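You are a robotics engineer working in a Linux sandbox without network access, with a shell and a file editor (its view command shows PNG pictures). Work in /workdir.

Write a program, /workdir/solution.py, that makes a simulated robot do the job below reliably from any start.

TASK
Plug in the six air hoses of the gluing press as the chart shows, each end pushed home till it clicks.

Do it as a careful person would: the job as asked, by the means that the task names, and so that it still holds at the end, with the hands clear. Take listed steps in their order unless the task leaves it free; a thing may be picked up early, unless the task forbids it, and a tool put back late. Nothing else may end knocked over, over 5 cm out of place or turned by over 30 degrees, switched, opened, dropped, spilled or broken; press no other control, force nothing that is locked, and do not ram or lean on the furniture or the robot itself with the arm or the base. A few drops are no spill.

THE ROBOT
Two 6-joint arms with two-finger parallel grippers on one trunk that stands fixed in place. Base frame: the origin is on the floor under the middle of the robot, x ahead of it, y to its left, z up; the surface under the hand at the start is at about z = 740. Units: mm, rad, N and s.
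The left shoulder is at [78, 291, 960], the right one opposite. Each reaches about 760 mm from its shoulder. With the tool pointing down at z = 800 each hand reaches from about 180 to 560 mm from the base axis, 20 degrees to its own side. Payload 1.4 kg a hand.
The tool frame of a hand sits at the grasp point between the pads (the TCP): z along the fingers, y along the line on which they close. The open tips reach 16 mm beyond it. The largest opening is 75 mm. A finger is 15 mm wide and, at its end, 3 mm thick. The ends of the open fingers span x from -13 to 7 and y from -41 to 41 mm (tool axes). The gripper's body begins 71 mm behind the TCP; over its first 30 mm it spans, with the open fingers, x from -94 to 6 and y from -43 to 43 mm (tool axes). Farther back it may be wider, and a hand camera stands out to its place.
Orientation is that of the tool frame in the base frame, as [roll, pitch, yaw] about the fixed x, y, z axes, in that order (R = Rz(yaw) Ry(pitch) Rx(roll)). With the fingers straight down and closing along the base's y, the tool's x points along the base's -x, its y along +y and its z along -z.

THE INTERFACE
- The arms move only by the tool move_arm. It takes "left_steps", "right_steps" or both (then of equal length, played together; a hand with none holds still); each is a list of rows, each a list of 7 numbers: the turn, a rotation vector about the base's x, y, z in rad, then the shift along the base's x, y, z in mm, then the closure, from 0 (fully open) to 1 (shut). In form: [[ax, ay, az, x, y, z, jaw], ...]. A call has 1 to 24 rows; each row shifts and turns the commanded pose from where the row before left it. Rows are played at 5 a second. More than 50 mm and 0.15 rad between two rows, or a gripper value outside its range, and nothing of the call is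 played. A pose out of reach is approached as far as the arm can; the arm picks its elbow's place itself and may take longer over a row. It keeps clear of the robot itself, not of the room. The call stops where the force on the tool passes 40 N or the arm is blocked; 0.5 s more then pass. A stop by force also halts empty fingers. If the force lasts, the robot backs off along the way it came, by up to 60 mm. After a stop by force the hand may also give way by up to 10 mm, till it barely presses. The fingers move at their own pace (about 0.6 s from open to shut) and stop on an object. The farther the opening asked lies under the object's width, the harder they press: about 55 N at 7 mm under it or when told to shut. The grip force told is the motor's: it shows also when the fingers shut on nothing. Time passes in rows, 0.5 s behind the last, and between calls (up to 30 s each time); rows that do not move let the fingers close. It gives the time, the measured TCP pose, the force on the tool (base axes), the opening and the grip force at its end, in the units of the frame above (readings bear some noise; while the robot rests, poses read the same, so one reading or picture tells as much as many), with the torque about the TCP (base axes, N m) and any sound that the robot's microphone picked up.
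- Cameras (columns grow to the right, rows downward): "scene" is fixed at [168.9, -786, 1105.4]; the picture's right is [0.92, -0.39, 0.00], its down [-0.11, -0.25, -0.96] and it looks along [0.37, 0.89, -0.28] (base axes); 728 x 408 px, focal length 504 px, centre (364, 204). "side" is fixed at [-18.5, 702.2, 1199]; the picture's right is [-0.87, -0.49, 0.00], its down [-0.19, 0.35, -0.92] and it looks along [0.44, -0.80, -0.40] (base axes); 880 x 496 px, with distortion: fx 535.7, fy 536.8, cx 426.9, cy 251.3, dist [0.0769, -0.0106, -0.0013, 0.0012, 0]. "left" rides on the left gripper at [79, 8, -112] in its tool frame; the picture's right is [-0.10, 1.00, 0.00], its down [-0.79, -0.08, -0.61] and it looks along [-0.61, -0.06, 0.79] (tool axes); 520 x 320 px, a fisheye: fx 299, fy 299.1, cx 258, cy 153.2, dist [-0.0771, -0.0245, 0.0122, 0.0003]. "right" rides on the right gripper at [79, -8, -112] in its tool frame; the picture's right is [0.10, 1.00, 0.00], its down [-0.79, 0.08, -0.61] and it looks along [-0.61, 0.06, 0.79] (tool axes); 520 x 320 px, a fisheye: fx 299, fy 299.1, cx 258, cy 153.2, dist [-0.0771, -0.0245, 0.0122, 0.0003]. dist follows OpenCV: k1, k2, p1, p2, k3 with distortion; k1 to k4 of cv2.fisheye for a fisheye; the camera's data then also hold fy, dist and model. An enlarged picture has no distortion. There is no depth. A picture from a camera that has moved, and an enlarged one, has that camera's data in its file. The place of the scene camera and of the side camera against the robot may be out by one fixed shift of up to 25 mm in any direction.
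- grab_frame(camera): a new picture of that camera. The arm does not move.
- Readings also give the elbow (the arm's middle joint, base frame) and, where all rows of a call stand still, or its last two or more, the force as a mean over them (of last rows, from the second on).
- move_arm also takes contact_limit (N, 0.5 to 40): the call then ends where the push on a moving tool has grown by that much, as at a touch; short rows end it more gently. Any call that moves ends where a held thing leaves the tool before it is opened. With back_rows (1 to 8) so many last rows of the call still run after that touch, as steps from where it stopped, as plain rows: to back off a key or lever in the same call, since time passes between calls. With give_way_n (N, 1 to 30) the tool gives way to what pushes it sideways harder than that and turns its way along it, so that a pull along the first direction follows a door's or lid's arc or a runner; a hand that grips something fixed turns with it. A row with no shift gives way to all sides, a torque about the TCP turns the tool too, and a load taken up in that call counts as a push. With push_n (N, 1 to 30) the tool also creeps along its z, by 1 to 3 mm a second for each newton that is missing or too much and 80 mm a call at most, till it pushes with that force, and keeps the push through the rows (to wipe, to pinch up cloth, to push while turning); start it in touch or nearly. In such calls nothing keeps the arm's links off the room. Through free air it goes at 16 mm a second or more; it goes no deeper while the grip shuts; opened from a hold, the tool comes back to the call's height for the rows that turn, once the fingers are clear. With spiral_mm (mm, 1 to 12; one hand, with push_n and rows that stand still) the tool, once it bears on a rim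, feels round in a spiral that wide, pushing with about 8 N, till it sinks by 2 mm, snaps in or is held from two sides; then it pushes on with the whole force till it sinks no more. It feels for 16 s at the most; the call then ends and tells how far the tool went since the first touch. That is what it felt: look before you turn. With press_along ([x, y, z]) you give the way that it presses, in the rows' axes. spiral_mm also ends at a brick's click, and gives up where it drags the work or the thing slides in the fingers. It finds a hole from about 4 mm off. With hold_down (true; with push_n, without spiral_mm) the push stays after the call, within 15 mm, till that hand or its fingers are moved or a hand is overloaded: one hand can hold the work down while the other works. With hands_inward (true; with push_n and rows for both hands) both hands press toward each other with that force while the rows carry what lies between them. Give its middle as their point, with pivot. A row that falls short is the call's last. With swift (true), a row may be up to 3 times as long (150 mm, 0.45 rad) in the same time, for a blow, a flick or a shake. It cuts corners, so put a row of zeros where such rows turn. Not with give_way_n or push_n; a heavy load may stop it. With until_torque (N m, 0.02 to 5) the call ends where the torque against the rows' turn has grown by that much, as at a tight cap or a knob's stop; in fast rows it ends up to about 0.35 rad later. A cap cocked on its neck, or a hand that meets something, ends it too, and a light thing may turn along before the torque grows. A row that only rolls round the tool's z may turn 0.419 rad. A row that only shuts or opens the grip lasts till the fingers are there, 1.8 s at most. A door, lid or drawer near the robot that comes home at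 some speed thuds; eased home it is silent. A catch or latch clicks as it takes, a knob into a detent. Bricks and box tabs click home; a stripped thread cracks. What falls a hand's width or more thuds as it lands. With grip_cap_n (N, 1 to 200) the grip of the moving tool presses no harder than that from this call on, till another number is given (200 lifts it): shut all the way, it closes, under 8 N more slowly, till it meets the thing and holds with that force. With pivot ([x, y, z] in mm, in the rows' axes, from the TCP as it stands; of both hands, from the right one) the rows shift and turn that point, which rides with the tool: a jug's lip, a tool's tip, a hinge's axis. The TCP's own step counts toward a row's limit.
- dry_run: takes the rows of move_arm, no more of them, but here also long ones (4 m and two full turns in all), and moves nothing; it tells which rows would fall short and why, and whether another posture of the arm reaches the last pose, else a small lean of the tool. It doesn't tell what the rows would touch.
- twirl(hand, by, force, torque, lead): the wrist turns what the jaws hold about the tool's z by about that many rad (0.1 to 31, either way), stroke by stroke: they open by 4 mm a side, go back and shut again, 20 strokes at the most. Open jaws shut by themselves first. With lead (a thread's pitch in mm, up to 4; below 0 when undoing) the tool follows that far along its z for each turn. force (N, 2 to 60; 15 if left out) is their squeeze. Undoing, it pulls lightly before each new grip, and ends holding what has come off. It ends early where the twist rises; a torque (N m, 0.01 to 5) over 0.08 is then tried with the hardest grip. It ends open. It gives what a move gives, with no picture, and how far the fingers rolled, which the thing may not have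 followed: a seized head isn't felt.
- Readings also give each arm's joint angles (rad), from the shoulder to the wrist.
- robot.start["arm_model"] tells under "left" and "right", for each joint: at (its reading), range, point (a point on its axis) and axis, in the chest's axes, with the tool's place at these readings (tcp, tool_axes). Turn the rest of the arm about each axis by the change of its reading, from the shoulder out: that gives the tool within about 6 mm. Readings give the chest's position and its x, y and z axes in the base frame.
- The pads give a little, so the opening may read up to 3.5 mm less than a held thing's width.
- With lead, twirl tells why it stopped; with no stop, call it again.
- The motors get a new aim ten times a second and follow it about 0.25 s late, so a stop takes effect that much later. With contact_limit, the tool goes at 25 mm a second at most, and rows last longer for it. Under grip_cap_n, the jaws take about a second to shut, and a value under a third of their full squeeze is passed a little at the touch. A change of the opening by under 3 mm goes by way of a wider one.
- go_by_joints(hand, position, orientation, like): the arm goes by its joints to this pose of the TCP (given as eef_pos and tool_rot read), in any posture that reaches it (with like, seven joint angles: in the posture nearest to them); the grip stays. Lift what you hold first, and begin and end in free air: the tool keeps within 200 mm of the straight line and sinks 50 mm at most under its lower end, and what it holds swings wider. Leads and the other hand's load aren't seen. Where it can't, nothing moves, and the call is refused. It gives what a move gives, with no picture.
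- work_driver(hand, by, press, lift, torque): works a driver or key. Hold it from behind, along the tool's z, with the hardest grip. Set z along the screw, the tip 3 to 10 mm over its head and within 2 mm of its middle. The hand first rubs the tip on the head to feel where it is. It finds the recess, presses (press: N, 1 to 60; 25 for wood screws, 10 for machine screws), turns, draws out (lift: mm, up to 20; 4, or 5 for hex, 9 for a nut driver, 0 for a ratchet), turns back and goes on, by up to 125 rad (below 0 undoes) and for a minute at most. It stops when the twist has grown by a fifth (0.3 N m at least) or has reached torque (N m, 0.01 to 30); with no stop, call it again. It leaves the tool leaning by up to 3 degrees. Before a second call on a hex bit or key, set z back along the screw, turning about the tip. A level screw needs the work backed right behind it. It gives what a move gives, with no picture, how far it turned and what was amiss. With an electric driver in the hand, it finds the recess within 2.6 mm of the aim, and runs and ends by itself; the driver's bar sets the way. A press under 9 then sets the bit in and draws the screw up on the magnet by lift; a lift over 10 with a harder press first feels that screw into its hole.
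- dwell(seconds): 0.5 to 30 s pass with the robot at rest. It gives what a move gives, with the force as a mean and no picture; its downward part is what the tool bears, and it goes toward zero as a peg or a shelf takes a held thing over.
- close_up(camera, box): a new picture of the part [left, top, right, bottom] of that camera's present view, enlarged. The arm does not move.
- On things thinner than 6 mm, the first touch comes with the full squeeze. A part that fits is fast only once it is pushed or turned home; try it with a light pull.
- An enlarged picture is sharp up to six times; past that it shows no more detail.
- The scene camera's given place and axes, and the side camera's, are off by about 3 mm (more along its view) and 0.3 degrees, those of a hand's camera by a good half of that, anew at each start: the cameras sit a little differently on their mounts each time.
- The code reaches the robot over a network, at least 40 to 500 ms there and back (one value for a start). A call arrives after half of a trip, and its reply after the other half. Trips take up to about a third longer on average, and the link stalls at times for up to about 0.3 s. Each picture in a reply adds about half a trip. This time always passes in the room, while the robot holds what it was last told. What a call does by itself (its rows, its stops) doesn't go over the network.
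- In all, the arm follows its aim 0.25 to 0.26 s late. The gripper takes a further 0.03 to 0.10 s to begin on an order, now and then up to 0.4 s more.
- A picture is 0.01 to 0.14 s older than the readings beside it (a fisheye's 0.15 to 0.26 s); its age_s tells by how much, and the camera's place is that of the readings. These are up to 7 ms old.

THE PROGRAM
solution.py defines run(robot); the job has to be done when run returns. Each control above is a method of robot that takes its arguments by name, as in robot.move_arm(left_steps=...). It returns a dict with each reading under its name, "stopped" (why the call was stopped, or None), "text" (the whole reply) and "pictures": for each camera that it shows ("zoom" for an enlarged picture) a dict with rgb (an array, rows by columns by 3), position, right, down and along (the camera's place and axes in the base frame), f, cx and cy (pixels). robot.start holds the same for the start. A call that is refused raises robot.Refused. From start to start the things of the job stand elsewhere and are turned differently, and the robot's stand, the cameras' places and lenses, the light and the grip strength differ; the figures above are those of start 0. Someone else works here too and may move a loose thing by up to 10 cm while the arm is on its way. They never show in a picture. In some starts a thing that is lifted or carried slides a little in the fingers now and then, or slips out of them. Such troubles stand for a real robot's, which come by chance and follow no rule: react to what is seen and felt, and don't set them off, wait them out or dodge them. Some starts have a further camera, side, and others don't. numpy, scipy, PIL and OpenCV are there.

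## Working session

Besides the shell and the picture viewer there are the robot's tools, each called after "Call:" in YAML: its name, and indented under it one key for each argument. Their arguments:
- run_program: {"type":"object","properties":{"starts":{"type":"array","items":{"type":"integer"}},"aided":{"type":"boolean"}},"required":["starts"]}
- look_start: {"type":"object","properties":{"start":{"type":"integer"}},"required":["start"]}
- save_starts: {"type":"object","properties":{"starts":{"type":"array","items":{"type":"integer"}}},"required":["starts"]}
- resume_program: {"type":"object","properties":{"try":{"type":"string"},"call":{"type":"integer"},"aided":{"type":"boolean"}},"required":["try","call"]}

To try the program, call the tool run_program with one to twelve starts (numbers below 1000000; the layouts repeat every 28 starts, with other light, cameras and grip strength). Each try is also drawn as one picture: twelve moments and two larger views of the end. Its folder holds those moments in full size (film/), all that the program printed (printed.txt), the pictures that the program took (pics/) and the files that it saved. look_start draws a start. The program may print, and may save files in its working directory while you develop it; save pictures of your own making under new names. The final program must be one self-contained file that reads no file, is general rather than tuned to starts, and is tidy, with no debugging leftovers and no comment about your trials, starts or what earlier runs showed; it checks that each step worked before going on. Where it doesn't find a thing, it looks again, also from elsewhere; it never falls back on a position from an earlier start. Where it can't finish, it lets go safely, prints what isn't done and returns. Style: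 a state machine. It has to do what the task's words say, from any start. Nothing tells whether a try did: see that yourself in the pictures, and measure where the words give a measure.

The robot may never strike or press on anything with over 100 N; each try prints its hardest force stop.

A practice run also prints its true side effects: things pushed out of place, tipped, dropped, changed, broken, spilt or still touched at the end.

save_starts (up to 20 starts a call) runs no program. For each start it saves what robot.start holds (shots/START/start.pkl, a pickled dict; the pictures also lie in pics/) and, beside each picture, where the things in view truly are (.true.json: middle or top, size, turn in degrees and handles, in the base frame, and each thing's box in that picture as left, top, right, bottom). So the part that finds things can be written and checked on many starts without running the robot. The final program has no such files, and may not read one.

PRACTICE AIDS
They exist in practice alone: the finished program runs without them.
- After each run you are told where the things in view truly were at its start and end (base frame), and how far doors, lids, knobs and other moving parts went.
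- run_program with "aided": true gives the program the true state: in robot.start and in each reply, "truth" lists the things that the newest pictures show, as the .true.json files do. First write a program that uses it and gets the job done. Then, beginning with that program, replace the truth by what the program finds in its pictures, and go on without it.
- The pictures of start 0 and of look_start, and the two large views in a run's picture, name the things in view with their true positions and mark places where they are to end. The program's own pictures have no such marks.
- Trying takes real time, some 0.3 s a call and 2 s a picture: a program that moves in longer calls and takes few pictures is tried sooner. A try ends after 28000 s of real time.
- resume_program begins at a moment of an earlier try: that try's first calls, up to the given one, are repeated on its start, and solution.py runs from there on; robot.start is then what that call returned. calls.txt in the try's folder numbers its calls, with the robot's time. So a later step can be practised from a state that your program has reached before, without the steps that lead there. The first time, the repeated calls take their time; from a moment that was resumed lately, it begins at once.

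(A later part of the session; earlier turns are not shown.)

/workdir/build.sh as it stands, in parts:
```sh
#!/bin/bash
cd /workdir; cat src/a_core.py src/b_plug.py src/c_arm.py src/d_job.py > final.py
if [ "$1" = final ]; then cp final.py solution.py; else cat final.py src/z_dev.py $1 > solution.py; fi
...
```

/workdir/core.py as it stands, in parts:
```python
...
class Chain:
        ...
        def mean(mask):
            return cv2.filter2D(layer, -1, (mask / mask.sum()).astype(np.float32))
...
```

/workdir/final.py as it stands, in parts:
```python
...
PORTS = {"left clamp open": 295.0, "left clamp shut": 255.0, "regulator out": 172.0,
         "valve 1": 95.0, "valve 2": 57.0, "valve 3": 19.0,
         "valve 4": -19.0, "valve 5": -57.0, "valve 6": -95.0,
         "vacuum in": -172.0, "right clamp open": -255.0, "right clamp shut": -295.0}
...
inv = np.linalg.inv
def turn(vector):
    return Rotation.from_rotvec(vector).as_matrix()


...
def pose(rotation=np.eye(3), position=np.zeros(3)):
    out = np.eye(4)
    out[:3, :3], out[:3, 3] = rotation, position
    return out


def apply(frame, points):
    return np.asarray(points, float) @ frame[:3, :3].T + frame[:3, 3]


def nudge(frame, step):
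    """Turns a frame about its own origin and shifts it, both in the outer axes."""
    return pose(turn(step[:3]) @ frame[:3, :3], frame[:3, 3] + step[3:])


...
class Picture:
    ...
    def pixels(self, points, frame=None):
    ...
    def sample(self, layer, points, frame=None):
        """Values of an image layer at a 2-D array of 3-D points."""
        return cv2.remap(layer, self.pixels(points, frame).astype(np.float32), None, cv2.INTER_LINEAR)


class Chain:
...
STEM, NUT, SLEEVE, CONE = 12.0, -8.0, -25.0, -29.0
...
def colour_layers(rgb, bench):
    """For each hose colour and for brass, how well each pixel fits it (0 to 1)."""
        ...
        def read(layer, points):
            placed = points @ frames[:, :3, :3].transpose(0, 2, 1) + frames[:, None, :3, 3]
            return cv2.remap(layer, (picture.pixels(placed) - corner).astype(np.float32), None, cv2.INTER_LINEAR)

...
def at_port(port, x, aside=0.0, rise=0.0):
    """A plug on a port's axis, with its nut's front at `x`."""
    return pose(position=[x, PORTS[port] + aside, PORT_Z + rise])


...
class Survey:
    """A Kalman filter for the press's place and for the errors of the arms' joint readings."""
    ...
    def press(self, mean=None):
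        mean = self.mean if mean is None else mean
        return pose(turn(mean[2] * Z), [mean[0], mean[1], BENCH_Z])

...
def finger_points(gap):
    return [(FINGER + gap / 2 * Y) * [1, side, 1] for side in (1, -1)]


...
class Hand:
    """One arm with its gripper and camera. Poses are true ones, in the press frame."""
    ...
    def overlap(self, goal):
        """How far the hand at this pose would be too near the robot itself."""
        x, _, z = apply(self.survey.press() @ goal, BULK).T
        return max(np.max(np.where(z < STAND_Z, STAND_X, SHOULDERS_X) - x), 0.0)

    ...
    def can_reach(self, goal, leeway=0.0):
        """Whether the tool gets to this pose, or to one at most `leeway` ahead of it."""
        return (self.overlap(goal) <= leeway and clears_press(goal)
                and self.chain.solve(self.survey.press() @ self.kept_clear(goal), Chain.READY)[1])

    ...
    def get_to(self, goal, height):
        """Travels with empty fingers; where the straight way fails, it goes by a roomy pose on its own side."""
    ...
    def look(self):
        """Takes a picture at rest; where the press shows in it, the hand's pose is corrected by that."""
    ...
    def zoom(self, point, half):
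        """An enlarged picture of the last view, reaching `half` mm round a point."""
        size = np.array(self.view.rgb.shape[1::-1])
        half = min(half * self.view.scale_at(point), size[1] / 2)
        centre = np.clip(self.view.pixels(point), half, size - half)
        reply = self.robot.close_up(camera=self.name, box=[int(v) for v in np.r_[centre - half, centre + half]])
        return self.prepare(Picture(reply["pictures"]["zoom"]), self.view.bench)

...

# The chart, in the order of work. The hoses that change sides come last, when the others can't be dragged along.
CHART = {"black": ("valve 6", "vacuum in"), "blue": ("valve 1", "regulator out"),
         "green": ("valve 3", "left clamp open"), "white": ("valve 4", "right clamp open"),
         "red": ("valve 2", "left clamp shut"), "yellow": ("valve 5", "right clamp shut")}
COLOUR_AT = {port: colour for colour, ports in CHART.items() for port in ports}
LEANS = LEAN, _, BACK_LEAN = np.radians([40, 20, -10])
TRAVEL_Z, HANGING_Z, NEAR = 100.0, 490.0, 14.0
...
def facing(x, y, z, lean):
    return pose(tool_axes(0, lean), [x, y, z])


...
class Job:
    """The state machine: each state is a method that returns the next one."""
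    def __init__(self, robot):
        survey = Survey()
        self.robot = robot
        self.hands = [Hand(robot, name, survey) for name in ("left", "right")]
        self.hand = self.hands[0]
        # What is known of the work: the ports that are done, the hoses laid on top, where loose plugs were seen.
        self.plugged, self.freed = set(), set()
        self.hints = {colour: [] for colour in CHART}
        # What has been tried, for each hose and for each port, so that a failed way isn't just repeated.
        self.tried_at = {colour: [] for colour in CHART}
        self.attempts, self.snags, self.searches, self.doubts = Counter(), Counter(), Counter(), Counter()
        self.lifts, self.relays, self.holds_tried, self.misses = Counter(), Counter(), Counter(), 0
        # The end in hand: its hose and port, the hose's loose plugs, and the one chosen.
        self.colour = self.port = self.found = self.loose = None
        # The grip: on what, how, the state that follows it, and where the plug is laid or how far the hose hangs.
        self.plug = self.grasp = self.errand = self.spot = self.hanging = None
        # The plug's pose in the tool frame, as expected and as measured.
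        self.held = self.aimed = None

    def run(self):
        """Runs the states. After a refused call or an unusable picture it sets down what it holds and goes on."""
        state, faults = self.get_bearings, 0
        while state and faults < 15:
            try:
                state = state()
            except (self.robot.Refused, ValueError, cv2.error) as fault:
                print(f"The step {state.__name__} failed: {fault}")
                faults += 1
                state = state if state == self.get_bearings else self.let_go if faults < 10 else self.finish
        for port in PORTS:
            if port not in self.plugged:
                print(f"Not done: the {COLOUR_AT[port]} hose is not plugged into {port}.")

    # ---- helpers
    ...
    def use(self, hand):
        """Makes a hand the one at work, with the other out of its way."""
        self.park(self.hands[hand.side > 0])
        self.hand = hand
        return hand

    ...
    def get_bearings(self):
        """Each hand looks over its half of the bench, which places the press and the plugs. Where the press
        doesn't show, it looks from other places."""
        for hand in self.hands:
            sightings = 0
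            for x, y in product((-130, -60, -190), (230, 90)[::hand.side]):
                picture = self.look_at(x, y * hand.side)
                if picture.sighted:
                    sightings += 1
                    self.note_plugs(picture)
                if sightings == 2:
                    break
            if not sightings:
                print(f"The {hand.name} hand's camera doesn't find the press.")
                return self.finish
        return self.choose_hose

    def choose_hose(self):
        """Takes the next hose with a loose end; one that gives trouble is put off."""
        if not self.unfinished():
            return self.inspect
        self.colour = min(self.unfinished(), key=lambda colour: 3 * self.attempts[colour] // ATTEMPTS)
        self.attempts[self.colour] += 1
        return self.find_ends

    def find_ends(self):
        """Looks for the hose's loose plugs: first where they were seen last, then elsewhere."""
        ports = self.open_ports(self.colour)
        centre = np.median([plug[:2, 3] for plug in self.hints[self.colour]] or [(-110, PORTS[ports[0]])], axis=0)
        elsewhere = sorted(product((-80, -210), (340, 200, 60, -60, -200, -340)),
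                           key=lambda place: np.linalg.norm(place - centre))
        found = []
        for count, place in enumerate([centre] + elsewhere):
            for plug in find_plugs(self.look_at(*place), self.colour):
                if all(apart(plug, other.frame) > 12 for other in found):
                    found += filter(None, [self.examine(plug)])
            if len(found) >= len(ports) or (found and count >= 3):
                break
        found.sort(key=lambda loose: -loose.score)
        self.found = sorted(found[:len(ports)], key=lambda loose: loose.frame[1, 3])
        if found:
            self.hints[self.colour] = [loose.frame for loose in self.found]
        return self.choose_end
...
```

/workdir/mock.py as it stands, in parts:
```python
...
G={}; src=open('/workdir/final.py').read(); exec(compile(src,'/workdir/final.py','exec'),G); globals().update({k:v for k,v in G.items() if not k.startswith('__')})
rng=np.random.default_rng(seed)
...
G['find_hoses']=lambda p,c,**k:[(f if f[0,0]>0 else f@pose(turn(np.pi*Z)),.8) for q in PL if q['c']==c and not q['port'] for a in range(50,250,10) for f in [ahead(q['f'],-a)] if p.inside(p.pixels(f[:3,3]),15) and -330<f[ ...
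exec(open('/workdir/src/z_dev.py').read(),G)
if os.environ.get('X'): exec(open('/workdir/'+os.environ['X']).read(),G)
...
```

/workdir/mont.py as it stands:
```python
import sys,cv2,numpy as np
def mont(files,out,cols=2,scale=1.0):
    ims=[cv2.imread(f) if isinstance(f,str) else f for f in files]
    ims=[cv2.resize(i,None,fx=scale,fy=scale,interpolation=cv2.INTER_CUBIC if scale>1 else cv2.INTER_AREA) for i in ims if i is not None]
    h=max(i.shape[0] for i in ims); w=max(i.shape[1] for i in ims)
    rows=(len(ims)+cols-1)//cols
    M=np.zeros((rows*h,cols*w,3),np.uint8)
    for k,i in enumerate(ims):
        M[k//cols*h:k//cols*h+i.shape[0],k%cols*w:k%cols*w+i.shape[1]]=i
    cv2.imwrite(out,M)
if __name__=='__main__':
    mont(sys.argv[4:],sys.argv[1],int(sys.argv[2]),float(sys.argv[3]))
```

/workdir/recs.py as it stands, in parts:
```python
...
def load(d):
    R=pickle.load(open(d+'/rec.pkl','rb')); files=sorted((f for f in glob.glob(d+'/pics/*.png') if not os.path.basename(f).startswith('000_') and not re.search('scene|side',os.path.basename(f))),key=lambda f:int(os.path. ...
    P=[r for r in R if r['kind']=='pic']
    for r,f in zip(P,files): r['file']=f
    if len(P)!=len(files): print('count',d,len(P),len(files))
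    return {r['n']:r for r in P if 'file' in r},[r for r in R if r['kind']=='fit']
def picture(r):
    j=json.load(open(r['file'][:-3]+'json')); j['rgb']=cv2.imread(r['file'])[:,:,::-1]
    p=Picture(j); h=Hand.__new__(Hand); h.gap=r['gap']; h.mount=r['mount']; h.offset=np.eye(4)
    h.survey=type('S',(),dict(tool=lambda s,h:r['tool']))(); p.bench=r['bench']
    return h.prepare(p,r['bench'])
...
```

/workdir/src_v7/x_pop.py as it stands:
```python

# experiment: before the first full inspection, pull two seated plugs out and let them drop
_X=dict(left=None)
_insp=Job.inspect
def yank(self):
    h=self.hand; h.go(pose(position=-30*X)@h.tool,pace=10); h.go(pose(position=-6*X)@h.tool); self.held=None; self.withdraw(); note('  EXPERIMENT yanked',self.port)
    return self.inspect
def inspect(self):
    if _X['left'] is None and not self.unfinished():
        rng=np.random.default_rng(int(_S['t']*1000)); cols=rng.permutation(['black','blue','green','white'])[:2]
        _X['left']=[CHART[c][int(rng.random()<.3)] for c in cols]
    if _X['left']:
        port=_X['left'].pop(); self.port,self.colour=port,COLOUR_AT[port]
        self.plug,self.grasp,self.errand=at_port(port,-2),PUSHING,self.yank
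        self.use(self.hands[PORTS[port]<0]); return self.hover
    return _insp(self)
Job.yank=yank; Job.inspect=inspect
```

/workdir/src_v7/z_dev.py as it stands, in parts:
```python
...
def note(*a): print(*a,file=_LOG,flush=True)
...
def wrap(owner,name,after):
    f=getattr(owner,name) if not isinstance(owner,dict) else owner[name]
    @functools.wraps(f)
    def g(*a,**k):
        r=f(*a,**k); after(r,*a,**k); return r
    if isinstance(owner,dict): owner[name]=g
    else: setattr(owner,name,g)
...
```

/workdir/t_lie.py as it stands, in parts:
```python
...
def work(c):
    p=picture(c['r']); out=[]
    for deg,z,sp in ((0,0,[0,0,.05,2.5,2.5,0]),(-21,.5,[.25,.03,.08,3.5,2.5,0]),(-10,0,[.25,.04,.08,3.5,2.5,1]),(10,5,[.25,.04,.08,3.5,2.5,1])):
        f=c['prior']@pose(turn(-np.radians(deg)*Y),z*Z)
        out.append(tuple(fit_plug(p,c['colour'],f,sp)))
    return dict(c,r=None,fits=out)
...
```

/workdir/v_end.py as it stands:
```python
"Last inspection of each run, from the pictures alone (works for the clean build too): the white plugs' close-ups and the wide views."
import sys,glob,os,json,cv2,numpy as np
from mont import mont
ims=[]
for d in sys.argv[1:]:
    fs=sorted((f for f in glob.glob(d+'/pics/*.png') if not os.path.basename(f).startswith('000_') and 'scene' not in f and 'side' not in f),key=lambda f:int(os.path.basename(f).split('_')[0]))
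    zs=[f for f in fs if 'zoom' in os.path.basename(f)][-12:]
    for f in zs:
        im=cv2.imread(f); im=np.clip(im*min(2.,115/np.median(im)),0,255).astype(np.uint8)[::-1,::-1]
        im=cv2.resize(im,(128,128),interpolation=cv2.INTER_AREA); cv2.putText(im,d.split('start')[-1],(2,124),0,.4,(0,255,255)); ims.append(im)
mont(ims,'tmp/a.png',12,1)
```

View /workdir/tmp/a.png

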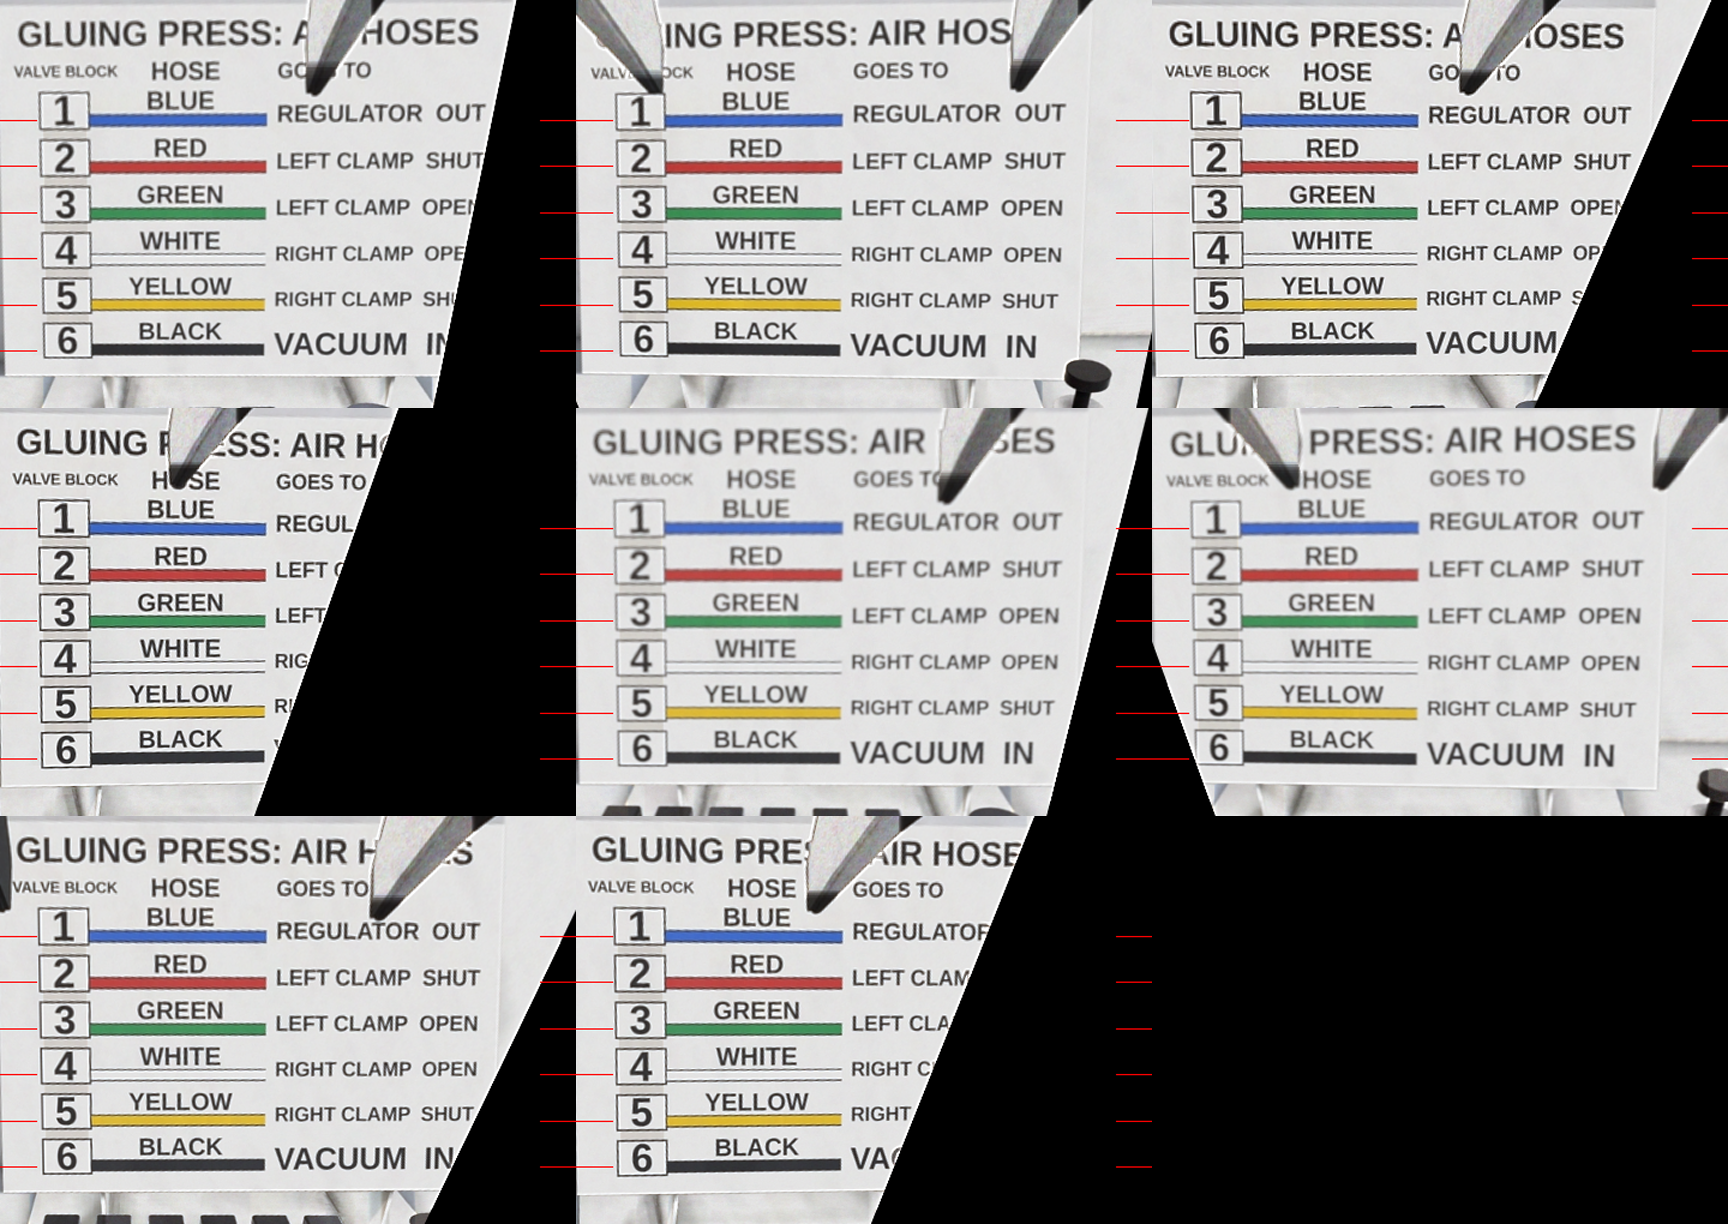

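```bash
cd /workdir; cat > src/b2_chart.py <<'E'


# ---------------------------------------------------------------- reading the chart

COLOURS = ["black", "blue", "green", "white", "red", "yellow"]
VALVES = [port for port in PORTS if "valve" in port]
DESTINATIONS = [port for port in PORTS if port not in VALVES]
# The chart leans somewhere behind the press. It has a row for each valve, in order: a bar with the hose's colour
# written over it, and the destination beside it. Cells: left, right, top and bottom, from the bar's right end.
CHART_PLANE = pose(turn(0.6 * Y), [205, 0, 200])
ROW_PITCH, BAR_LENGTH = 38.5, 145.0
COLOUR_CELL, DESTINATION_CELL = (135, 10, 27, 7), (-4, -192, 18, -8)


def flat_view(picture, plane, left, right, top, bottom):
    """Points of a plane, a millimetre apart; their colours; and the colour of the paper round them."""
    grid = np.stack(np.broadcast_arrays(0.0, np.arange(left, right, -1), np.arange(top, bottom, -1)[:, None]), -1)
    points = apply(plane, grid)
    rgb = picture.sample(picture.rgb, points)
    return points, rgb, cv2.morphologyEx(cv2.GaussianBlur(rgb, None, 1), cv2.MORPH_CLOSE, np.ones((27, 27))) + 1


def find_chart(picture):
    """The chart's frame at the right end of its topmost coloured bar, or None."""
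    points, rgb, paper = flat_view(picture, CHART_PLANE, 500, -500, 250, -250)
    layers, bars = colour_layers(rgb, paper), []
    for colour in ("blue", "green", "red", "yellow"):
        _, labels, stats, _ = cv2.connectedComponentsWithStats((layers[colour] > 0.4).astype(np.uint8))
        for label, (left, _, length, _, area) in enumerate(stats):
            if abs(length / BAR_LENGTH - 1) < 0.2 and 4 < area / length < 18:
                rows, columns = np.nonzero(labels == label)
                ends = [left, left + length - 1]
                rows = np.clip(np.polyval(np.polyfit(columns, rows, 1), ends), 0, len(points) - 1)
                bars.append(points[rows.round().astype(int), ends])
    if len(bars) < 3:
        return None
    heights = apply(inv(CHART_PLANE), bars)[..., 2].mean(1)
    heights_on_sheet = ROW_PITCH * np.round((heights - heights.max()) / ROW_PITCH)
    model = np.stack(np.broadcast_arrays(0.0, [BAR_LENGTH, 0], heights_on_sheet[:, None]), -1)
    frame, spread = pose(CHART_PLANE[:3, :3], bars[heights.argmax()][1]), np.repeat([0.05, 40], 3)
    fit = least_squares(lambda s: np.r_[(picture.pixels(apply(nudge(frame, s), model)) - picture.pixels(bars)).ravel(),
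                                        s / spread], np.zeros(6), x_scale=spread, loss="soft_l1")
    return nudge(frame, fit.x)


def letter_columns(ink, width):
    """A line of writing, cut to its ink and brought to one size."""
    ink = np.clip(ink / max(np.percentile(ink, 97), 1e-3), 0, 1)
    rows = np.nonzero(ink.mean(1) >= 0.45 * ink.mean(1).max())[0]
    ink = ink[rows[0]:rows[-1] + 1]
    columns = np.nonzero(ink.max(0) >= 0.6 * ink.max())[0]
    line = cv2.resize(ink[:, columns[0]:columns[-1] + 1], (width, 12), interpolation=cv2.INTER_AREA)
    line = cv2.GaussianBlur(line, None, 0.8)
    return (line - line.mean()).T / (line.std() + 1e-3)


def likeness(ink, words):
    """How well a line of writing matches these words (1 at best); its letters may be wider or narrower."""
    canvas = np.zeros((64, 40 * len(words)), np.uint8)
    cv2.putText(canvas, words.upper(), (8, 48), cv2.FONT_HERSHEY_SIMPLEX, 1.5, 255, 6)
    seen, model = (letter_columns(layer.astype(np.float32), 10 * len(words)) for layer in (ink, canvas))
    misfit = ((seen[:, None] - model) ** 2).mean(2)
    total = np.r_[0, np.full(len(model) - 1, np.inf)]
    for column in misfit[1:]:
        padded = np.r_[np.inf, np.inf, total]
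        total = column + np.min([total + 0.2, padded[1:-1], padded[:-2] + 0.2 + np.roll(column, 1) / 2], axis=0)
    return 1 - total[-1] / len(seen) / 2
E
cat > t_ch2.py <<'E'
from recs import *
exec(open('src/b2_chart.py').read())
np.set_printoptions(precision=2)
for d,n in (('runs/023_start0',22),('runs/023_start5',18),('runs/023_start5',27),('runs/023_start5',17)):
    P,F=load(d); p=picture(P[n]); f=find_chart(p); print(d,n)
    for row in range(-1,7):
        o=[]
        for cell,words in ((COLOUR_CELL,['blue','red','green','white','yellow','black']),(DESTINATION_CELL,['regulator out','left clamp shut','left clamp open','right clamp open','right clamp shut','vacuum in'])):
            _,rgb,paper=flat_view(p,f@pose(position=-row*ROW_PITCH*Z),*cell); ink=np.maximum(1-(rgb/paper).mean(2),0)
            o.append(np.array([likeness(ink,w) for w in words]))
        print(row,*o)
E
time python3 t_ch2.py
```

```text
runs/023_start0 22
-1 [0.29 0.4  0.27 0.28 0.32 0.23] [0.41 0.41 0.36 0.38 0.41 0.43]
0 [0.92 0.47 0.39 0.53 0.46 0.6 ] [0.93 0.6  0.51 0.55 0.62 0.51]
1 [0.38 0.9  0.57 0.36 0.41 0.34] [0.62 0.94 0.77 0.67 0.83 0.44]
2 [0.28 0.54 0.9  0.3  0.34 0.35] [0.52 0.77 0.94 0.81 0.66 0.49]
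3 [0.45 0.3  0.37 0.92 0.39 0.34] [0.55 0.65 0.8  0.91 0.77 0.55]
4 [0.47 0.49 0.46 0.34 0.89 0.46] [0.64 0.8  0.65 0.77 0.92 0.52]
5 [0.68 0.47 0.4  0.41 0.49 0.92] [0.46 0.44 0.51 0.51 0.44 0.93]
6 [0.24 0.34 0.27 0.28 0.36 0.25] [0.32 0.36 0.37 0.35 0.33 0.34]
runs/023_start5 18
-1 [0.3  0.38 0.26 0.24 0.36 0.25] [0.34 0.34 0.35 0.35 0.35 0.32]
0 [0.92 0.45 0.36 0.56 0.46 0.62] [0.94 0.6  0.51 0.57 0.65 0.52]
1 [0.37 0.9  0.56 0.37 0.44 0.38] [0.61 0.94 0.79 0.68 0.83 0.49]
2 [0.29 0.54 0.89 0.31 0.35 0.35] [0.53 0.79 0.94 0.83 0.69 0.52]
3 [0.46 0.33 0.39 0.91 0.38 0.35] [0.54 0.67 0.81 0.93 0.78 0.58]
4 [0.49 0.51 0.45 0.35 0.93 0.48] [0.65 0.82 0.67 0.79 0.94 0.53]
5 [0.65 0.49 0.43 0.39 0.5  0.93] [0.4  0.43 0.55 0.54 0.42 0.76]
6 [0.39 0.33 0.26 0.32 0.35 0.38] [0.25 0.28 0.41 0.38 0.25 0.43]
runs/023_start5 27
-1 [0.33 0.39 0.27 0.24 0.36 0.24] [0.35 0.35 0.31 0.32 0.34 0.33]
0 [0.92 0.46 0.38 0.55 0.45 0.59] [0.95 0.6  0.51 0.55 0.63 0.48]
1 [0.39 0.94 0.58 0.34 0.44 0.37] [0.63 0.95 0.78 0.67 0.83 0.44]
2 [0.28 0.53 0.89 0.28 0.34 0.33] [0.53 0.78 0.95 0.83 0.66 0.5 ]
3 [0.45 0.27 0.38 0.9  0.38 0.34] [0.58 0.67 0.81 0.92 0.78 0.54]
4 [0.49 0.49 0.42 0.34 0.92 0.49] [0.47 0.6  0.66 0.75 0.68 0.57]
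5 [0.65 0.47 0.42 0.38 0.47 0.93] [0.37 0.38 0.49 0.5  0.39 0.62]
6 [0.42 0.33 0.23 0.39 0.27 0.38] [0.33 0.42 0.49 0.43 0.36 0.43]
runs/023_start5 17
-1 [0.3  0.39 0.27 0.23 0.36 0.25] [0.32 0.31 0.33 0.35 0.33 0.3 ]
0 [0.64 0.3  0.22 0.42 0.37 0.5 ] [0.72 0.49 0.45 0.53 0.58 0.58]
1 [0.26 0.68 0.4  0.39 0.34 0.38] [0.49 0.74 0.67 0.61 0.68 0.51]
2 [0.33 0.42 0.65 0.28 0.32 0.38] [0.46 0.68 0.76 0.7  0.63 0.54]
3 [0.32 0.27 0.3  0.78 0.27 0.33] [0.45 0.55 0.61 0.71 0.65 0.57]
4 [0.45 0.49 0.39 0.31 0.81 0.51] [0.5  0.63 0.57 0.66 0.73 0.56]
5 [0.49 0.37 0.33 0.38 0.42 0.79] [0.37 0.37 0.41 0.46 0.42 0.71]
6 [0.05 0.   0.1  0.2  0.18 0.12] [0.53 0.55 0.55 0.55 0.55 0.55]
real	0m1.651s
user	0m1.633s
sys	0m0.171s
```

```bash
cd /workdir; cat > t_ch3.py <<'E'
from recs import *
exec(open('src/b2_chart.py').read())
class R: start=pickle.load(open('shots/0/start.pkl','rb'))
h=Hand(R,'right',Survey()); p=h.view
print('tips',[p.pixels(f,h.mount)[0] for f in finger_points(75)])
P,F=load('runs/023_start0'); print(find_chart(picture(P[22])))
P,F=load('runs/023_start5'); print(find_chart(picture(P[22])))
C=pose(CHART_PLANE[:3,:3],[250,-30,265])
pts=apply(C,[(0,y,z) for z in (27,-201) for y in (140,0,-190)])
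for x in (-200,-240,-270,-300):
  for z in (260,320,380,440):
    best=None
    for lean in np.arange(.6,1.4,.02):
        g=facing(x,-50,z,lean); uv=p.pixels(pts,g@h.mount)
        m=min(uv[3:,1].min(),108-uv[:3,1].max())
        if best is None or m>best[0]: best=(m,lean,h.can_reach(g),h.overlap(g),(g@h.mount)[:3,3])
    print(x,z,'margin %.1f lean %.2f'%best[:2],*best[2:])
E
python3 t_ch3.py
```

```text
tips [array([331. , 117.3]), array([183.2, 104.6])]
[[   0.8   -0.     0.6  252.2]
 [   0.     1.    -0.  -113.3]
 [  -0.6    0.     0.8  269.7]
 [   0.     0.     0.     1. ]]
[[  0.8  -0.1   0.6 242.2]
 [  0.1   1.    0.  -70.6]
 [ -0.6   0.    0.8 263.3]
 [  0.    0.    0.    1. ]]
-200 260 margin -4.8 lean 1.16 True 0.0 [-334.2  -57.2  232.9]
-200 320 margin -7.2 lean 1.02 True 0.0 [-336.7  -57.2  311.9]
-200 380 margin -6.1 lean 0.90 True 0.0 [-336.7  -57.2  388.3]
-200 440 margin -5.0 lean 0.78 False 0.0 [-334.7  -57.2  464.6]
-240 260 margin -1.3 lean 1.18 True 0.0 [-373.7  -57.2  230.2]
-240 320 margin -2.9 lean 1.04 True 0.0 [-376.5  -57.2  309.2]
-240 380 margin -3.4 lean 0.92 True 0.0 [-376.8  -57.2  385.6]
-240 440 margin -2.2 lean 0.82 False 0.0 [-375.6  -57.2  459.2]
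-270 260 margin 2.1 lean 1.18 False 16.648459555655762 [-403.7  -57.2  230.2]
-270 320 margin 0.1 lean 1.06 False 21.678396011248736 [-406.3  -57.2  306.4]
-270 380 margin -0.4 lean 0.94 False 24.785672418465737 [-406.9  -57.2  382.9]
-270 440 margin 0.5 lean 0.84 False 25.873280452010192 [-406.   -57.2  456.5]
-300 260 margin 4.8 lean 1.18 False 46.64845955565576 [-433.7  -57.2  230.2]
-300 320 margin 1.6 lean 1.06 False 51.678396011248736 [-436.3  -57.2  306.4]
-300 380 margin 2.5 lean 0.96 False 54.403555506983224 [-437.   -57.2  380.1]
-300 440 margin 2.7 lean 0.86 False 55.76581576511262 [-436.3  -57.2  453.8]
```

```bash
cd /workdir; cat > src/b2_chart.py <<'E'


# ---------------------------------------------------------------- reading the chart

COLOURS = ["black", "blue", "green", "white", "red", "yellow"]
VALVES = [port for port in PORTS if "valve" in port]
DESTINATIONS = [port for port in PORTS if port not in VALVES]
# The chart leans somewhere behind the press. It has a row for each valve, in order: a bar with the hose's colour
# written over it, and the destination beside it. Cells: left, right, top and bottom, from the bar's right end.
CHART_PLANE = pose(turn(0.6 * Y), [205, 0, 200])
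ROW_PITCH, BAR_LENGTH = 38.5, 145.0
COLOUR_CELL, DESTINATION_CELL = (135, 10, 27, 7), (-4, -192, 18, -8)
CHART_MIDDLE = np.array([0, -25, -85])


def flat_view(picture, plane, left, right, top, bottom):
    """Points of a plane, a millimetre apart; their colours; and the colour of the paper round them."""
    grid = np.stack(np.broadcast_arrays(0.0, np.arange(left, right, -1), np.arange(top, bottom, -1)[:, None]), -1)
    points = apply(plane, grid)
    rgb = picture.sample(picture.rgb, points)
    return points, rgb, cv2.morphologyEx(cv2.GaussianBlur(rgb, None, 1), cv2.MORPH_CLOSE, np.ones((27, 27))) + 1


def find_bar(points, layer):
    """The two ends of the patch in a colour layer that is most like a bar of the chart; None if there is none."""
    _, labels, stats, _ = cv2.connectedComponentsWithStats((layer > 0.4).astype(np.uint8))
    left, _, length, _, area = stats.T
    misfit = np.maximum(np.abs(length - BAR_LENGTH) / 30, np.abs(area / np.maximum(length, 1) - 10) / 7)
    best = misfit.argmin()
    if misfit[best] < 1:
        rows, columns = np.nonzero(labels == best)
        ends = [left[best], left[best] + length[best] - 1]
        rows = np.clip(np.polyval(np.polyfit(columns, rows, 1), ends), 0, len(points) - 1)
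        return points[rows.round().astype(int), ends]


def find_chart(picture):
    """The chart's frame, at the right end of the topmost of its brightly coloured bars; None if they don't show."""
    points, rgb, paper = flat_view(picture, CHART_PLANE, 500, -500, 250, -250)
    layers = colour_layers(rgb, paper)
    bars = [find_bar(points, layers[colour]) for colour in ("blue", "green", "red", "yellow")]
    if any(bar is None for bar in bars):
        return None
    heights = apply(inv(CHART_PLANE), bars)[..., 2].mean(1)
    rows = np.round((heights.max() - heights) / ROW_PITCH)
    model = np.stack(np.broadcast_arrays(0.0, [BAR_LENGTH, 0], -ROW_PITCH * rows[:, None]), -1)
    frame, spread = pose(CHART_PLANE[:3, :3], bars[heights.argmax()][1]), np.repeat([0.05, 40], 3)
    fit = least_squares(lambda s: np.r_[(picture.pixels(apply(nudge(frame, s), model)) - picture.pixels(bars)).ravel(),
                                        s / spread], np.zeros(6), x_scale=spread, loss="soft_l1")
    return nudge(frame, fit.x)


def letter_columns(ink, width):
    """A line of writing, cut to its ink and brought to one size."""
    ink = np.clip(ink / max(np.percentile(ink, 97), 1e-3), 0, 1).astype(np.float32)
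    rows = np.nonzero(ink.mean(1) >= 0.45 * ink.mean(1).max())[0]
    ink = ink[rows[0]:rows[-1] + 1]
    columns = np.nonzero(ink.max(0) >= 0.6 * ink.max())[0]
    line = cv2.resize(ink[:, columns[0]:columns[-1] + 1], (width, 12), interpolation=cv2.INTER_AREA)
    line = cv2.GaussianBlur(line, None, 0.8)
    return (line - line.mean()).T / (line.std() + 1e-3)


def likeness(ink, words):
    """How well a line of writing matches these words, 1 at best; each letter may be wider or narrower."""
    written = np.zeros((64, 40 * len(words)), np.uint8)
    cv2.putText(written, words.upper(), (8, 48), cv2.FONT_HERSHEY_SIMPLEX, 1.5, 255, 6)
    seen, model = (letter_columns(layer, 10 * len(words)) for layer in (ink, written))
    total = np.r_[0, np.full(len(model) - 1, np.inf)]
    for misfit in ((seen[1:, None] - model) ** 2).mean(2):
        earlier = np.r_[np.inf, np.inf, total]
        total = misfit + np.min([total + 0.2, earlier[1:-1], earlier[:-2] + 0.2 + np.roll(misfit, 1) / 2], axis=0)
    return 1 - total[-1] / len(seen) / 2


def read_cell(picture, row, cell, choices):
    """Which of the choices is written in a cell of a row; None if that isn't plain."""
    _, rgb, paper = flat_view(picture, row, *cell)
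    *_, (second, _), (first, words) = sorted((likeness(1 - (rgb / paper).mean(2), words), words) for words in choices)
    return words if first > max(0.82, second + 0.06) else None


def legible_rows(picture):
    """For the rows of the chart that can be read, counted from the top of its frame: (colour, destination)."""
    chart, rows = find_chart(picture), {}
    for count in range(-2, len(VALVES)) if chart is not None else ():
        row = chart @ pose(position=-count * ROW_PITCH * Z)
        entry = read_cell(picture, row, COLOUR_CELL, COLOURS), read_cell(picture, row, DESTINATION_CELL, DESTINATIONS)
        if all(entry):
            rows[count] = entry
    return rows
E
python3 - <<'E'
import re
p='/workdir/src/d_job.py'; s=open(p).read()
def rep(a,b,n=1):
    global s
    assert s.count(a)==n,(a,s.count(a)); s=s.replace(a,b)
rep('''# The chart, in the order of work. The hoses that change sides come last, when the others can't be dragged along.
CHART = {"black": ("valve 6", "vacuum in"), "blue": ("valve 1", "regulator out"),
         "green": ("valve 3", "left clamp open"), "white": ("valve 4", "right clamp open"),
         "red": ("valve 2", "left clamp shut"), "yellow": ("valve 5", "right clamp shut")}
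COLOUR_AT = {port: colour for colour, ports in CHART.items() for port in ports}
''','')
rep('''        # What is known of the work: the ports that are done, the hoses laid on top, where loose plugs were seen.
        self.plugged, self.freed = set(), set()
        self.hints = {colour: [] for colour in CHART}
''','''        # The chart as it was read: each hose's ports, in the order of work, and each port's hose.
        self.chart, self.colour_at = {}, {}
        # What is known of the work: the ports that are done, the hoses laid on top, where loose plugs were seen.
        self.plugged, self.freed = set(), set()
        self.hints = {colour: [] for colour in COLOURS}
''')
rep("self.tried_at = {colour: [] for colour in CHART}","self.tried_at = {colour: [] for colour in COLOURS}")
rep('''                state = state if state == self.get_bearings else self.let_go if faults < 10 else self.finish
        for port in PORTS:
            if port not in self.plugged:
                print(f"Not done: the {COLOUR_AT[port]} hose is not plugged into {port}.")
''','''                state = self.finish if faults >= 10 else self.let_go if self.chart else state
        for port in PORTS:
            if port not in self.plugged:
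                print(f"Not done: the {self.colour_at.get(port, 'proper')} hose is not plugged into {port}.")
''')
rep('''                print(f"The {hand.name} hand's camera doesn't find the press.")
                return self.finish
        return self.choose_hose
''','''                print(f"The {hand.name} hand's camera doesn't find the press.")
                return self.finish
        return self.read_chart

    def read_chart(self):
        """Reads the chart in enlarged pictures, from as many places as it takes. The hoses that must change sides
        are put last, when the others can't be dragged along any more."""
        rows = {}
        for (x, z), y, lean in product(((-235, 320), (-190, 330)), (0, -110, 110, -200, 200), (1.04, 0.96, 1.12)):
            hand = self.use(self.hands[y <= 0])
            hand.get_to(facing(x, y, z, lean), 200)
            chart = find_chart(hand.look())
            if chart is not None:
                rows.update(legible_rows(hand.zoom(apply(chart, CHART_MIDDLE), 215)))
            if len(rows) == len(VALVES) and len({words for row in rows.values() for words in row}) == 2 * len(rows):
                break
        else:
            print("The chart can't be read.")
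            return self.finish
        ports = {rows[count][0]: (valve, rows[count][1]) for count, valve in zip(sorted(rows), VALVES)}

        def changes_sides(colour):
            side = np.sign(PORTS[ports[colour][0]])
            return side * np.median([plug[1, 3] for plug in self.hints[colour]] or [0]) < -110

        self.chart = {colour: ports[colour] for colour in sorted(COLOURS, key=changes_sides)}
        self.colour_at = {port: colour for colour in COLOURS for port in ports[colour]}
        return self.choose_hose
''')
s=re.sub(r'(?<![A-Z_.])CHART(?![A-Z_])','self.chart',s).replace('COLOUR_AT','self.colour_at')
open(p,'w').write(s)
E
sed -i 's#src/b_plug.py src/c_arm.py#src/b_plug.py src/b2_chart.py src/c_arm.py#' build.sh
cat > src/x_chart.py <<'E'

# experiment: stop after reading the chart
def choose_hose(self):
    print(_S['t'], list(self.chart), self.chart == {"black": ("valve 6", "vacuum in"), "blue": ("valve 1", "regulator out"),
         "green": ("valve 3", "left clamp open"), "white": ("valve 4", "right clamp open"),
         "red": ("valve 2", "left clamp shut"), "yellow": ("valve 5", "right clamp shut")})
    self.plugged=set(PORTS)
Job.choose_hose=choose_hose
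E
cat >> src/z_dev.py <<'E'
wrap(globals(),'legible_rows',lambda r,p:note('  rows',p.n,r))
wrap(globals(),'find_chart',lambda r,p:note('  chart',p.n,None if r is None else r[:3,3]))
E
./build.sh src/x_chart.py; awk 'length>120' final.py; grep -n "CHART\b\|COLOUR_AT" src/x_*.py mock.py seq.py v_end.py
cat > t_ch4.py <<'E'
from recs import *
for d in ('runs/023_start0','runs/023_start5'):
    P,F=load(d)
    for n,r in P.items():
        p=picture(r); print(d,n,r['zoom'],r['state'],{k:v for k,v in legible_rows(p).items()})
E
time python3 t_ch4.py
```

```text
        ways = [(at_port(port, CONE) - place)[:3, 3] * [1, 1, 0] for port in self.chart[self.colour] if port in self.plugged]
src/x_pop.py:11:        _X['left']=[CHART[c][int(rng.random()<.3)] for c in cols]
src/x_pop.py:13:        port=_X['left'].pop(); self.port,self.colour=port,COLOUR_AT[port]
src/x_resume.py:5:    _gb(self); self.freed=set(CHART); return self.inspect
mock.py:55:r=R(); G['run'](r); print('t',round(r.t),[(p['c'],p['port']) for p in PL if COLOUR_AT.get(p['port'])!=p['c']])
runs/023_start0 4 False get_bearings {}
runs/023_start0 7 False get_bearings {}
runs/023_start0 11 False get_bearings {}
runs/023_start0 14 False get_bearings {}
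runs/023_start0 17 False choose_hose {5: ('black', 'vacuum in')}
runs/023_start0 18 True choose_hose {0: ('blue', 'regulator out')}
runs/023_start0 21 False choose_hose {}
runs/023_start0 22 True choose_hose {0: ('blue', 'regulator out'), 1: ('red', 'left clamp shut'), 2: ('green', 'left clamp open'), 3: ('white', 'right clamp open'), 4: ('yellow', 'right clamp shut'), 5: ('black', 'vacuum in')}
runs/023_start0 26 False choose_hose {3: ('white', 'right clamp open'), 5: ('black', 'vacuum in')}
runs/023_start0 27 True choose_hose {0: ('blue', 'regulator out'), 2: ('green', 'left clamp open')}
runs/023_start0 30 False choose_hose {1: ('red', 'left clamp shut'), 3: ('white', 'right clamp open'), 4: ('yellow', 'right clamp shut'), 5: ('black', 'vacuum in')}
runs/023_start0 31 True choose_hose {}
runs/023_start5 4 False get_bearings {}
runs/023_start5 7 False get_bearings {}
runs/023_start5 11 False get_bearings {}
runs/023_start5 14 False get_bearings {}
runs/023_start5 17 False choose_hose {}
runs/023_start5 18 True choose_hose {0: ('blue', 'regulator out'), 1: ('red', 'left clamp shut'), 2: ('green', 'left clamp open'), 3: ('white', 'right clamp open'), 4: ('yellow', 'right clamp shut')}
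runs/023_start5 21 False choose_hose {}
runs/023_start5 22 True choose_hose {0: ('blue', 'regulator out'), 1: ('red', 'left clamp shut'), 2: ('green', 'left clamp open'), 3: ('white', 'right clamp open'), 4: ('yellow', 'right clamp shut'), 5: ('black', 'vacuum in')}
runs/023_start5 26 False choose_hose {2: ('green', 'left clamp open'), 4: ('yellow', 'right clamp shut'), 5: ('black', 'vacuum in')}
runs/023_start5 27 True choose_hose {0: ('blue', 'regulator out'), 1: ('red', 'left clamp shut'), 2: ('green', 'left clamp open'), 3: ('white', 'right clamp open')}
runs/023_start5 30 False choose_hose {}
runs/023_start5 31 True choose_hose {}
real	0m4.940s
user	0m4.958s
sys	0m0.288s
```

```bash
cd /workdir; python3 - <<'E'
p='/workdir/src/d_job.py'; s=open(p).read()
a='''        ways = [(at_port(port, CONE) - place)[:3, 3] * [1, 1, 0] for port in self.chart[self.colour] if port in self.plugged]
'''
b='''        ways = [(at_port(port, CONE) - place)[:3, 3] * [1, 1, 0]
                for port in self.plugged.intersection(self.chart[self.colour])]
'''
assert a in s; open(p,'w').write(s.replace(a,b))
p='/workdir/mock.py'; s=open(p).read()
s=s.replace("exec(open('/workdir/src/z_dev.py')","""ROWS=dict(enumerate([('blue','regulator out'),('red','left clamp shut'),('green','left clamp open'),('white','right clamp open'),('yellow','right clamp shut'),('black','vacuum in')]))
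COLOUR_AT={p:c for k,(c,d) in ROWS.items() for p in (d,'valve %d'%(k+1))}
G['find_chart']=lambda p:pose(CHART_PLANE[:3,:3],[250,-50,265]) if rng.random()>wild else None
G['legible_rows']=lambda p:{k:v for k,v in ROWS.items() if rng.random()<.7}
exec(open('/workdir/src/z_dev.py')""")
open(p,'w').write(s)
E
sed -i 's/CHART\[c\]/self.chart[c]/; s/COLOUR_AT/self.colour_at/' src/x_pop.py
./build.sh; awk 'length>120' final.py; for s in 1 2; do python3 mock.py $s 0.$s; done; head -30 tmp/mock/log.txt | cut -c1-160; ./build.sh src/x_chart.py
```

```text
body left lift 384 16
body left lift 384 19
body left lift 384 20
body left lift 384 20
body left lift 384 19
body left lift 384 17
t 580 []
The black hose has slipped out of the fingers.
The black hose has slipped out of the fingers.
The blue hose has slipped out of the fingers.
t 814 []
GET_BEARINGS None None try 0 t=0 n=0 
   1 3s r 11 [  -0.8  -12.8   -0.2  -23.8 -287.8  -39.8] at [-250. -400.  220.] F [-0.5  0.5  0.5] gap 75.0   
   2 5s l 5 [ -0.5  -7.3   0.2  22.7  68.3 -75.6] at [-220.  230.  185.] F [ 0.   0.3 -0.4] gap 75.0   
  look 4 left sighted True offset [ 0. -0. -0. -0.  0.  0.]
  found 4 black (-145.7 -76.0 7.0 h-11 p0) (-54.1 -24.0 7.0 h19 p0) 
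  found 4 blue (-145.6 164.0 7.0 h-31 p0) (-84.5 216.0 7.0 h-19 p0) 
  found 4 green (-83.0 34.0 7.0 h-5 p0) (-44.2 86.0 7.0 h13 p0) 
  found 4 yellow (-136.0 274.0 7.0 h-14 p0) (-158.1 326.0 7.0 h7 p0) 
   5 7s l 7 [  -0.7    0.3   -0.    -1.4 -142.7    0.3] at [-220.   90.  185.] F [ 0.   0.3 -0.4] gap 75.0   
  look 7 left sighted True offset [ 0. -0. -0.  0. -0.  0.]
  found 7 black (-145.7 -76.0 7.0 h-11 p0) (-54.1 -24.0 7.0 h19 p0) 
  found 7 blue (-145.6 164.0 7.0 h-31 p0) (-84.5 216.0 7.0 h-19 p0) 
  found 7 green (-83.0 34.0 7.0 h-5 p0) (-44.2 86.0 7.0 h13 p0) 
  found 7 white (-55.0 -316.0 7.0 h12 p0) (-86.2 -264.0 7.0 h-6 p0) 
  found 7 red (-49.9 -216.0 7.0 h-2 p0) (-156.1 -164.0 7.0 h-27 p0) 
  found 7 yellow (-136.0 274.0 7.0 h-14 p0) (-158.1 326.0 7.0 h7 p0) 
   8 11s l 12 [  1.9  -6.    0.  -29.2 317.5  35.3] at [-250.  400.  220.] F [ 0.   0.3 -0.4] gap 75.0   
   9 14s r 12 [  1.9   5.9   0.   29.4 317.6 -35.4] at [-220.  -90.  185.] F [-0.5  0.5  0.5] gap 75.0   
  look 11 right sighted True offset [-0.  0.  0.  0.  0.  0.]
  found 11 black (-145.7 -76.0 7.0 h-11 p0) (-54.1 -24.0 7.0 h19 p0) 
  found 11 blue (-145.6 164.0 7.0 h-31 p0) (-84.5 216.0 7.0 h-19 p0) 
  found 11 green (-83.0 34.0 7.0 h-5 p0) (-44.2 86.0 7.0 h13 p0) 
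  found 11 white (-55.0 -316.0 7.0 h12 p0) (-86.2 -264.0 7.0 h-6 p0) 
  found 11 red (-49.9 -216.0 7.0 h-2 p0) (-156.1 -164.0 7.0 h-27 p0) 
   12 16s r 7 [  -0.7   -0.3   -0.     1.3 -142.8   -0.3] at [-220. -230.  185.] F [-0.5  0.5  0.5] gap 75.0   
  look 14 right sighted True offset [ 0.  0. -0. -0.  0.  0.]
  found 14 black (-145.7 -76.0 7.0 h-11 p0) (-54.1 -24.0 7.0 h19 p0) 
  found 14 green (-83.0 34.0 7.0 h-5 p0) (-44.2 86.0 7.0 h13 p0) 
  found 14 white (-55.0 -316.0 7.0 h12 p0) (-86.2 -264.0 7.0 h-6 p0) 
  found 14 red (-49.9 -216.0 7.0 h-2 p0) (-156.1 -164.0 7.0 h-27 p0) 
```

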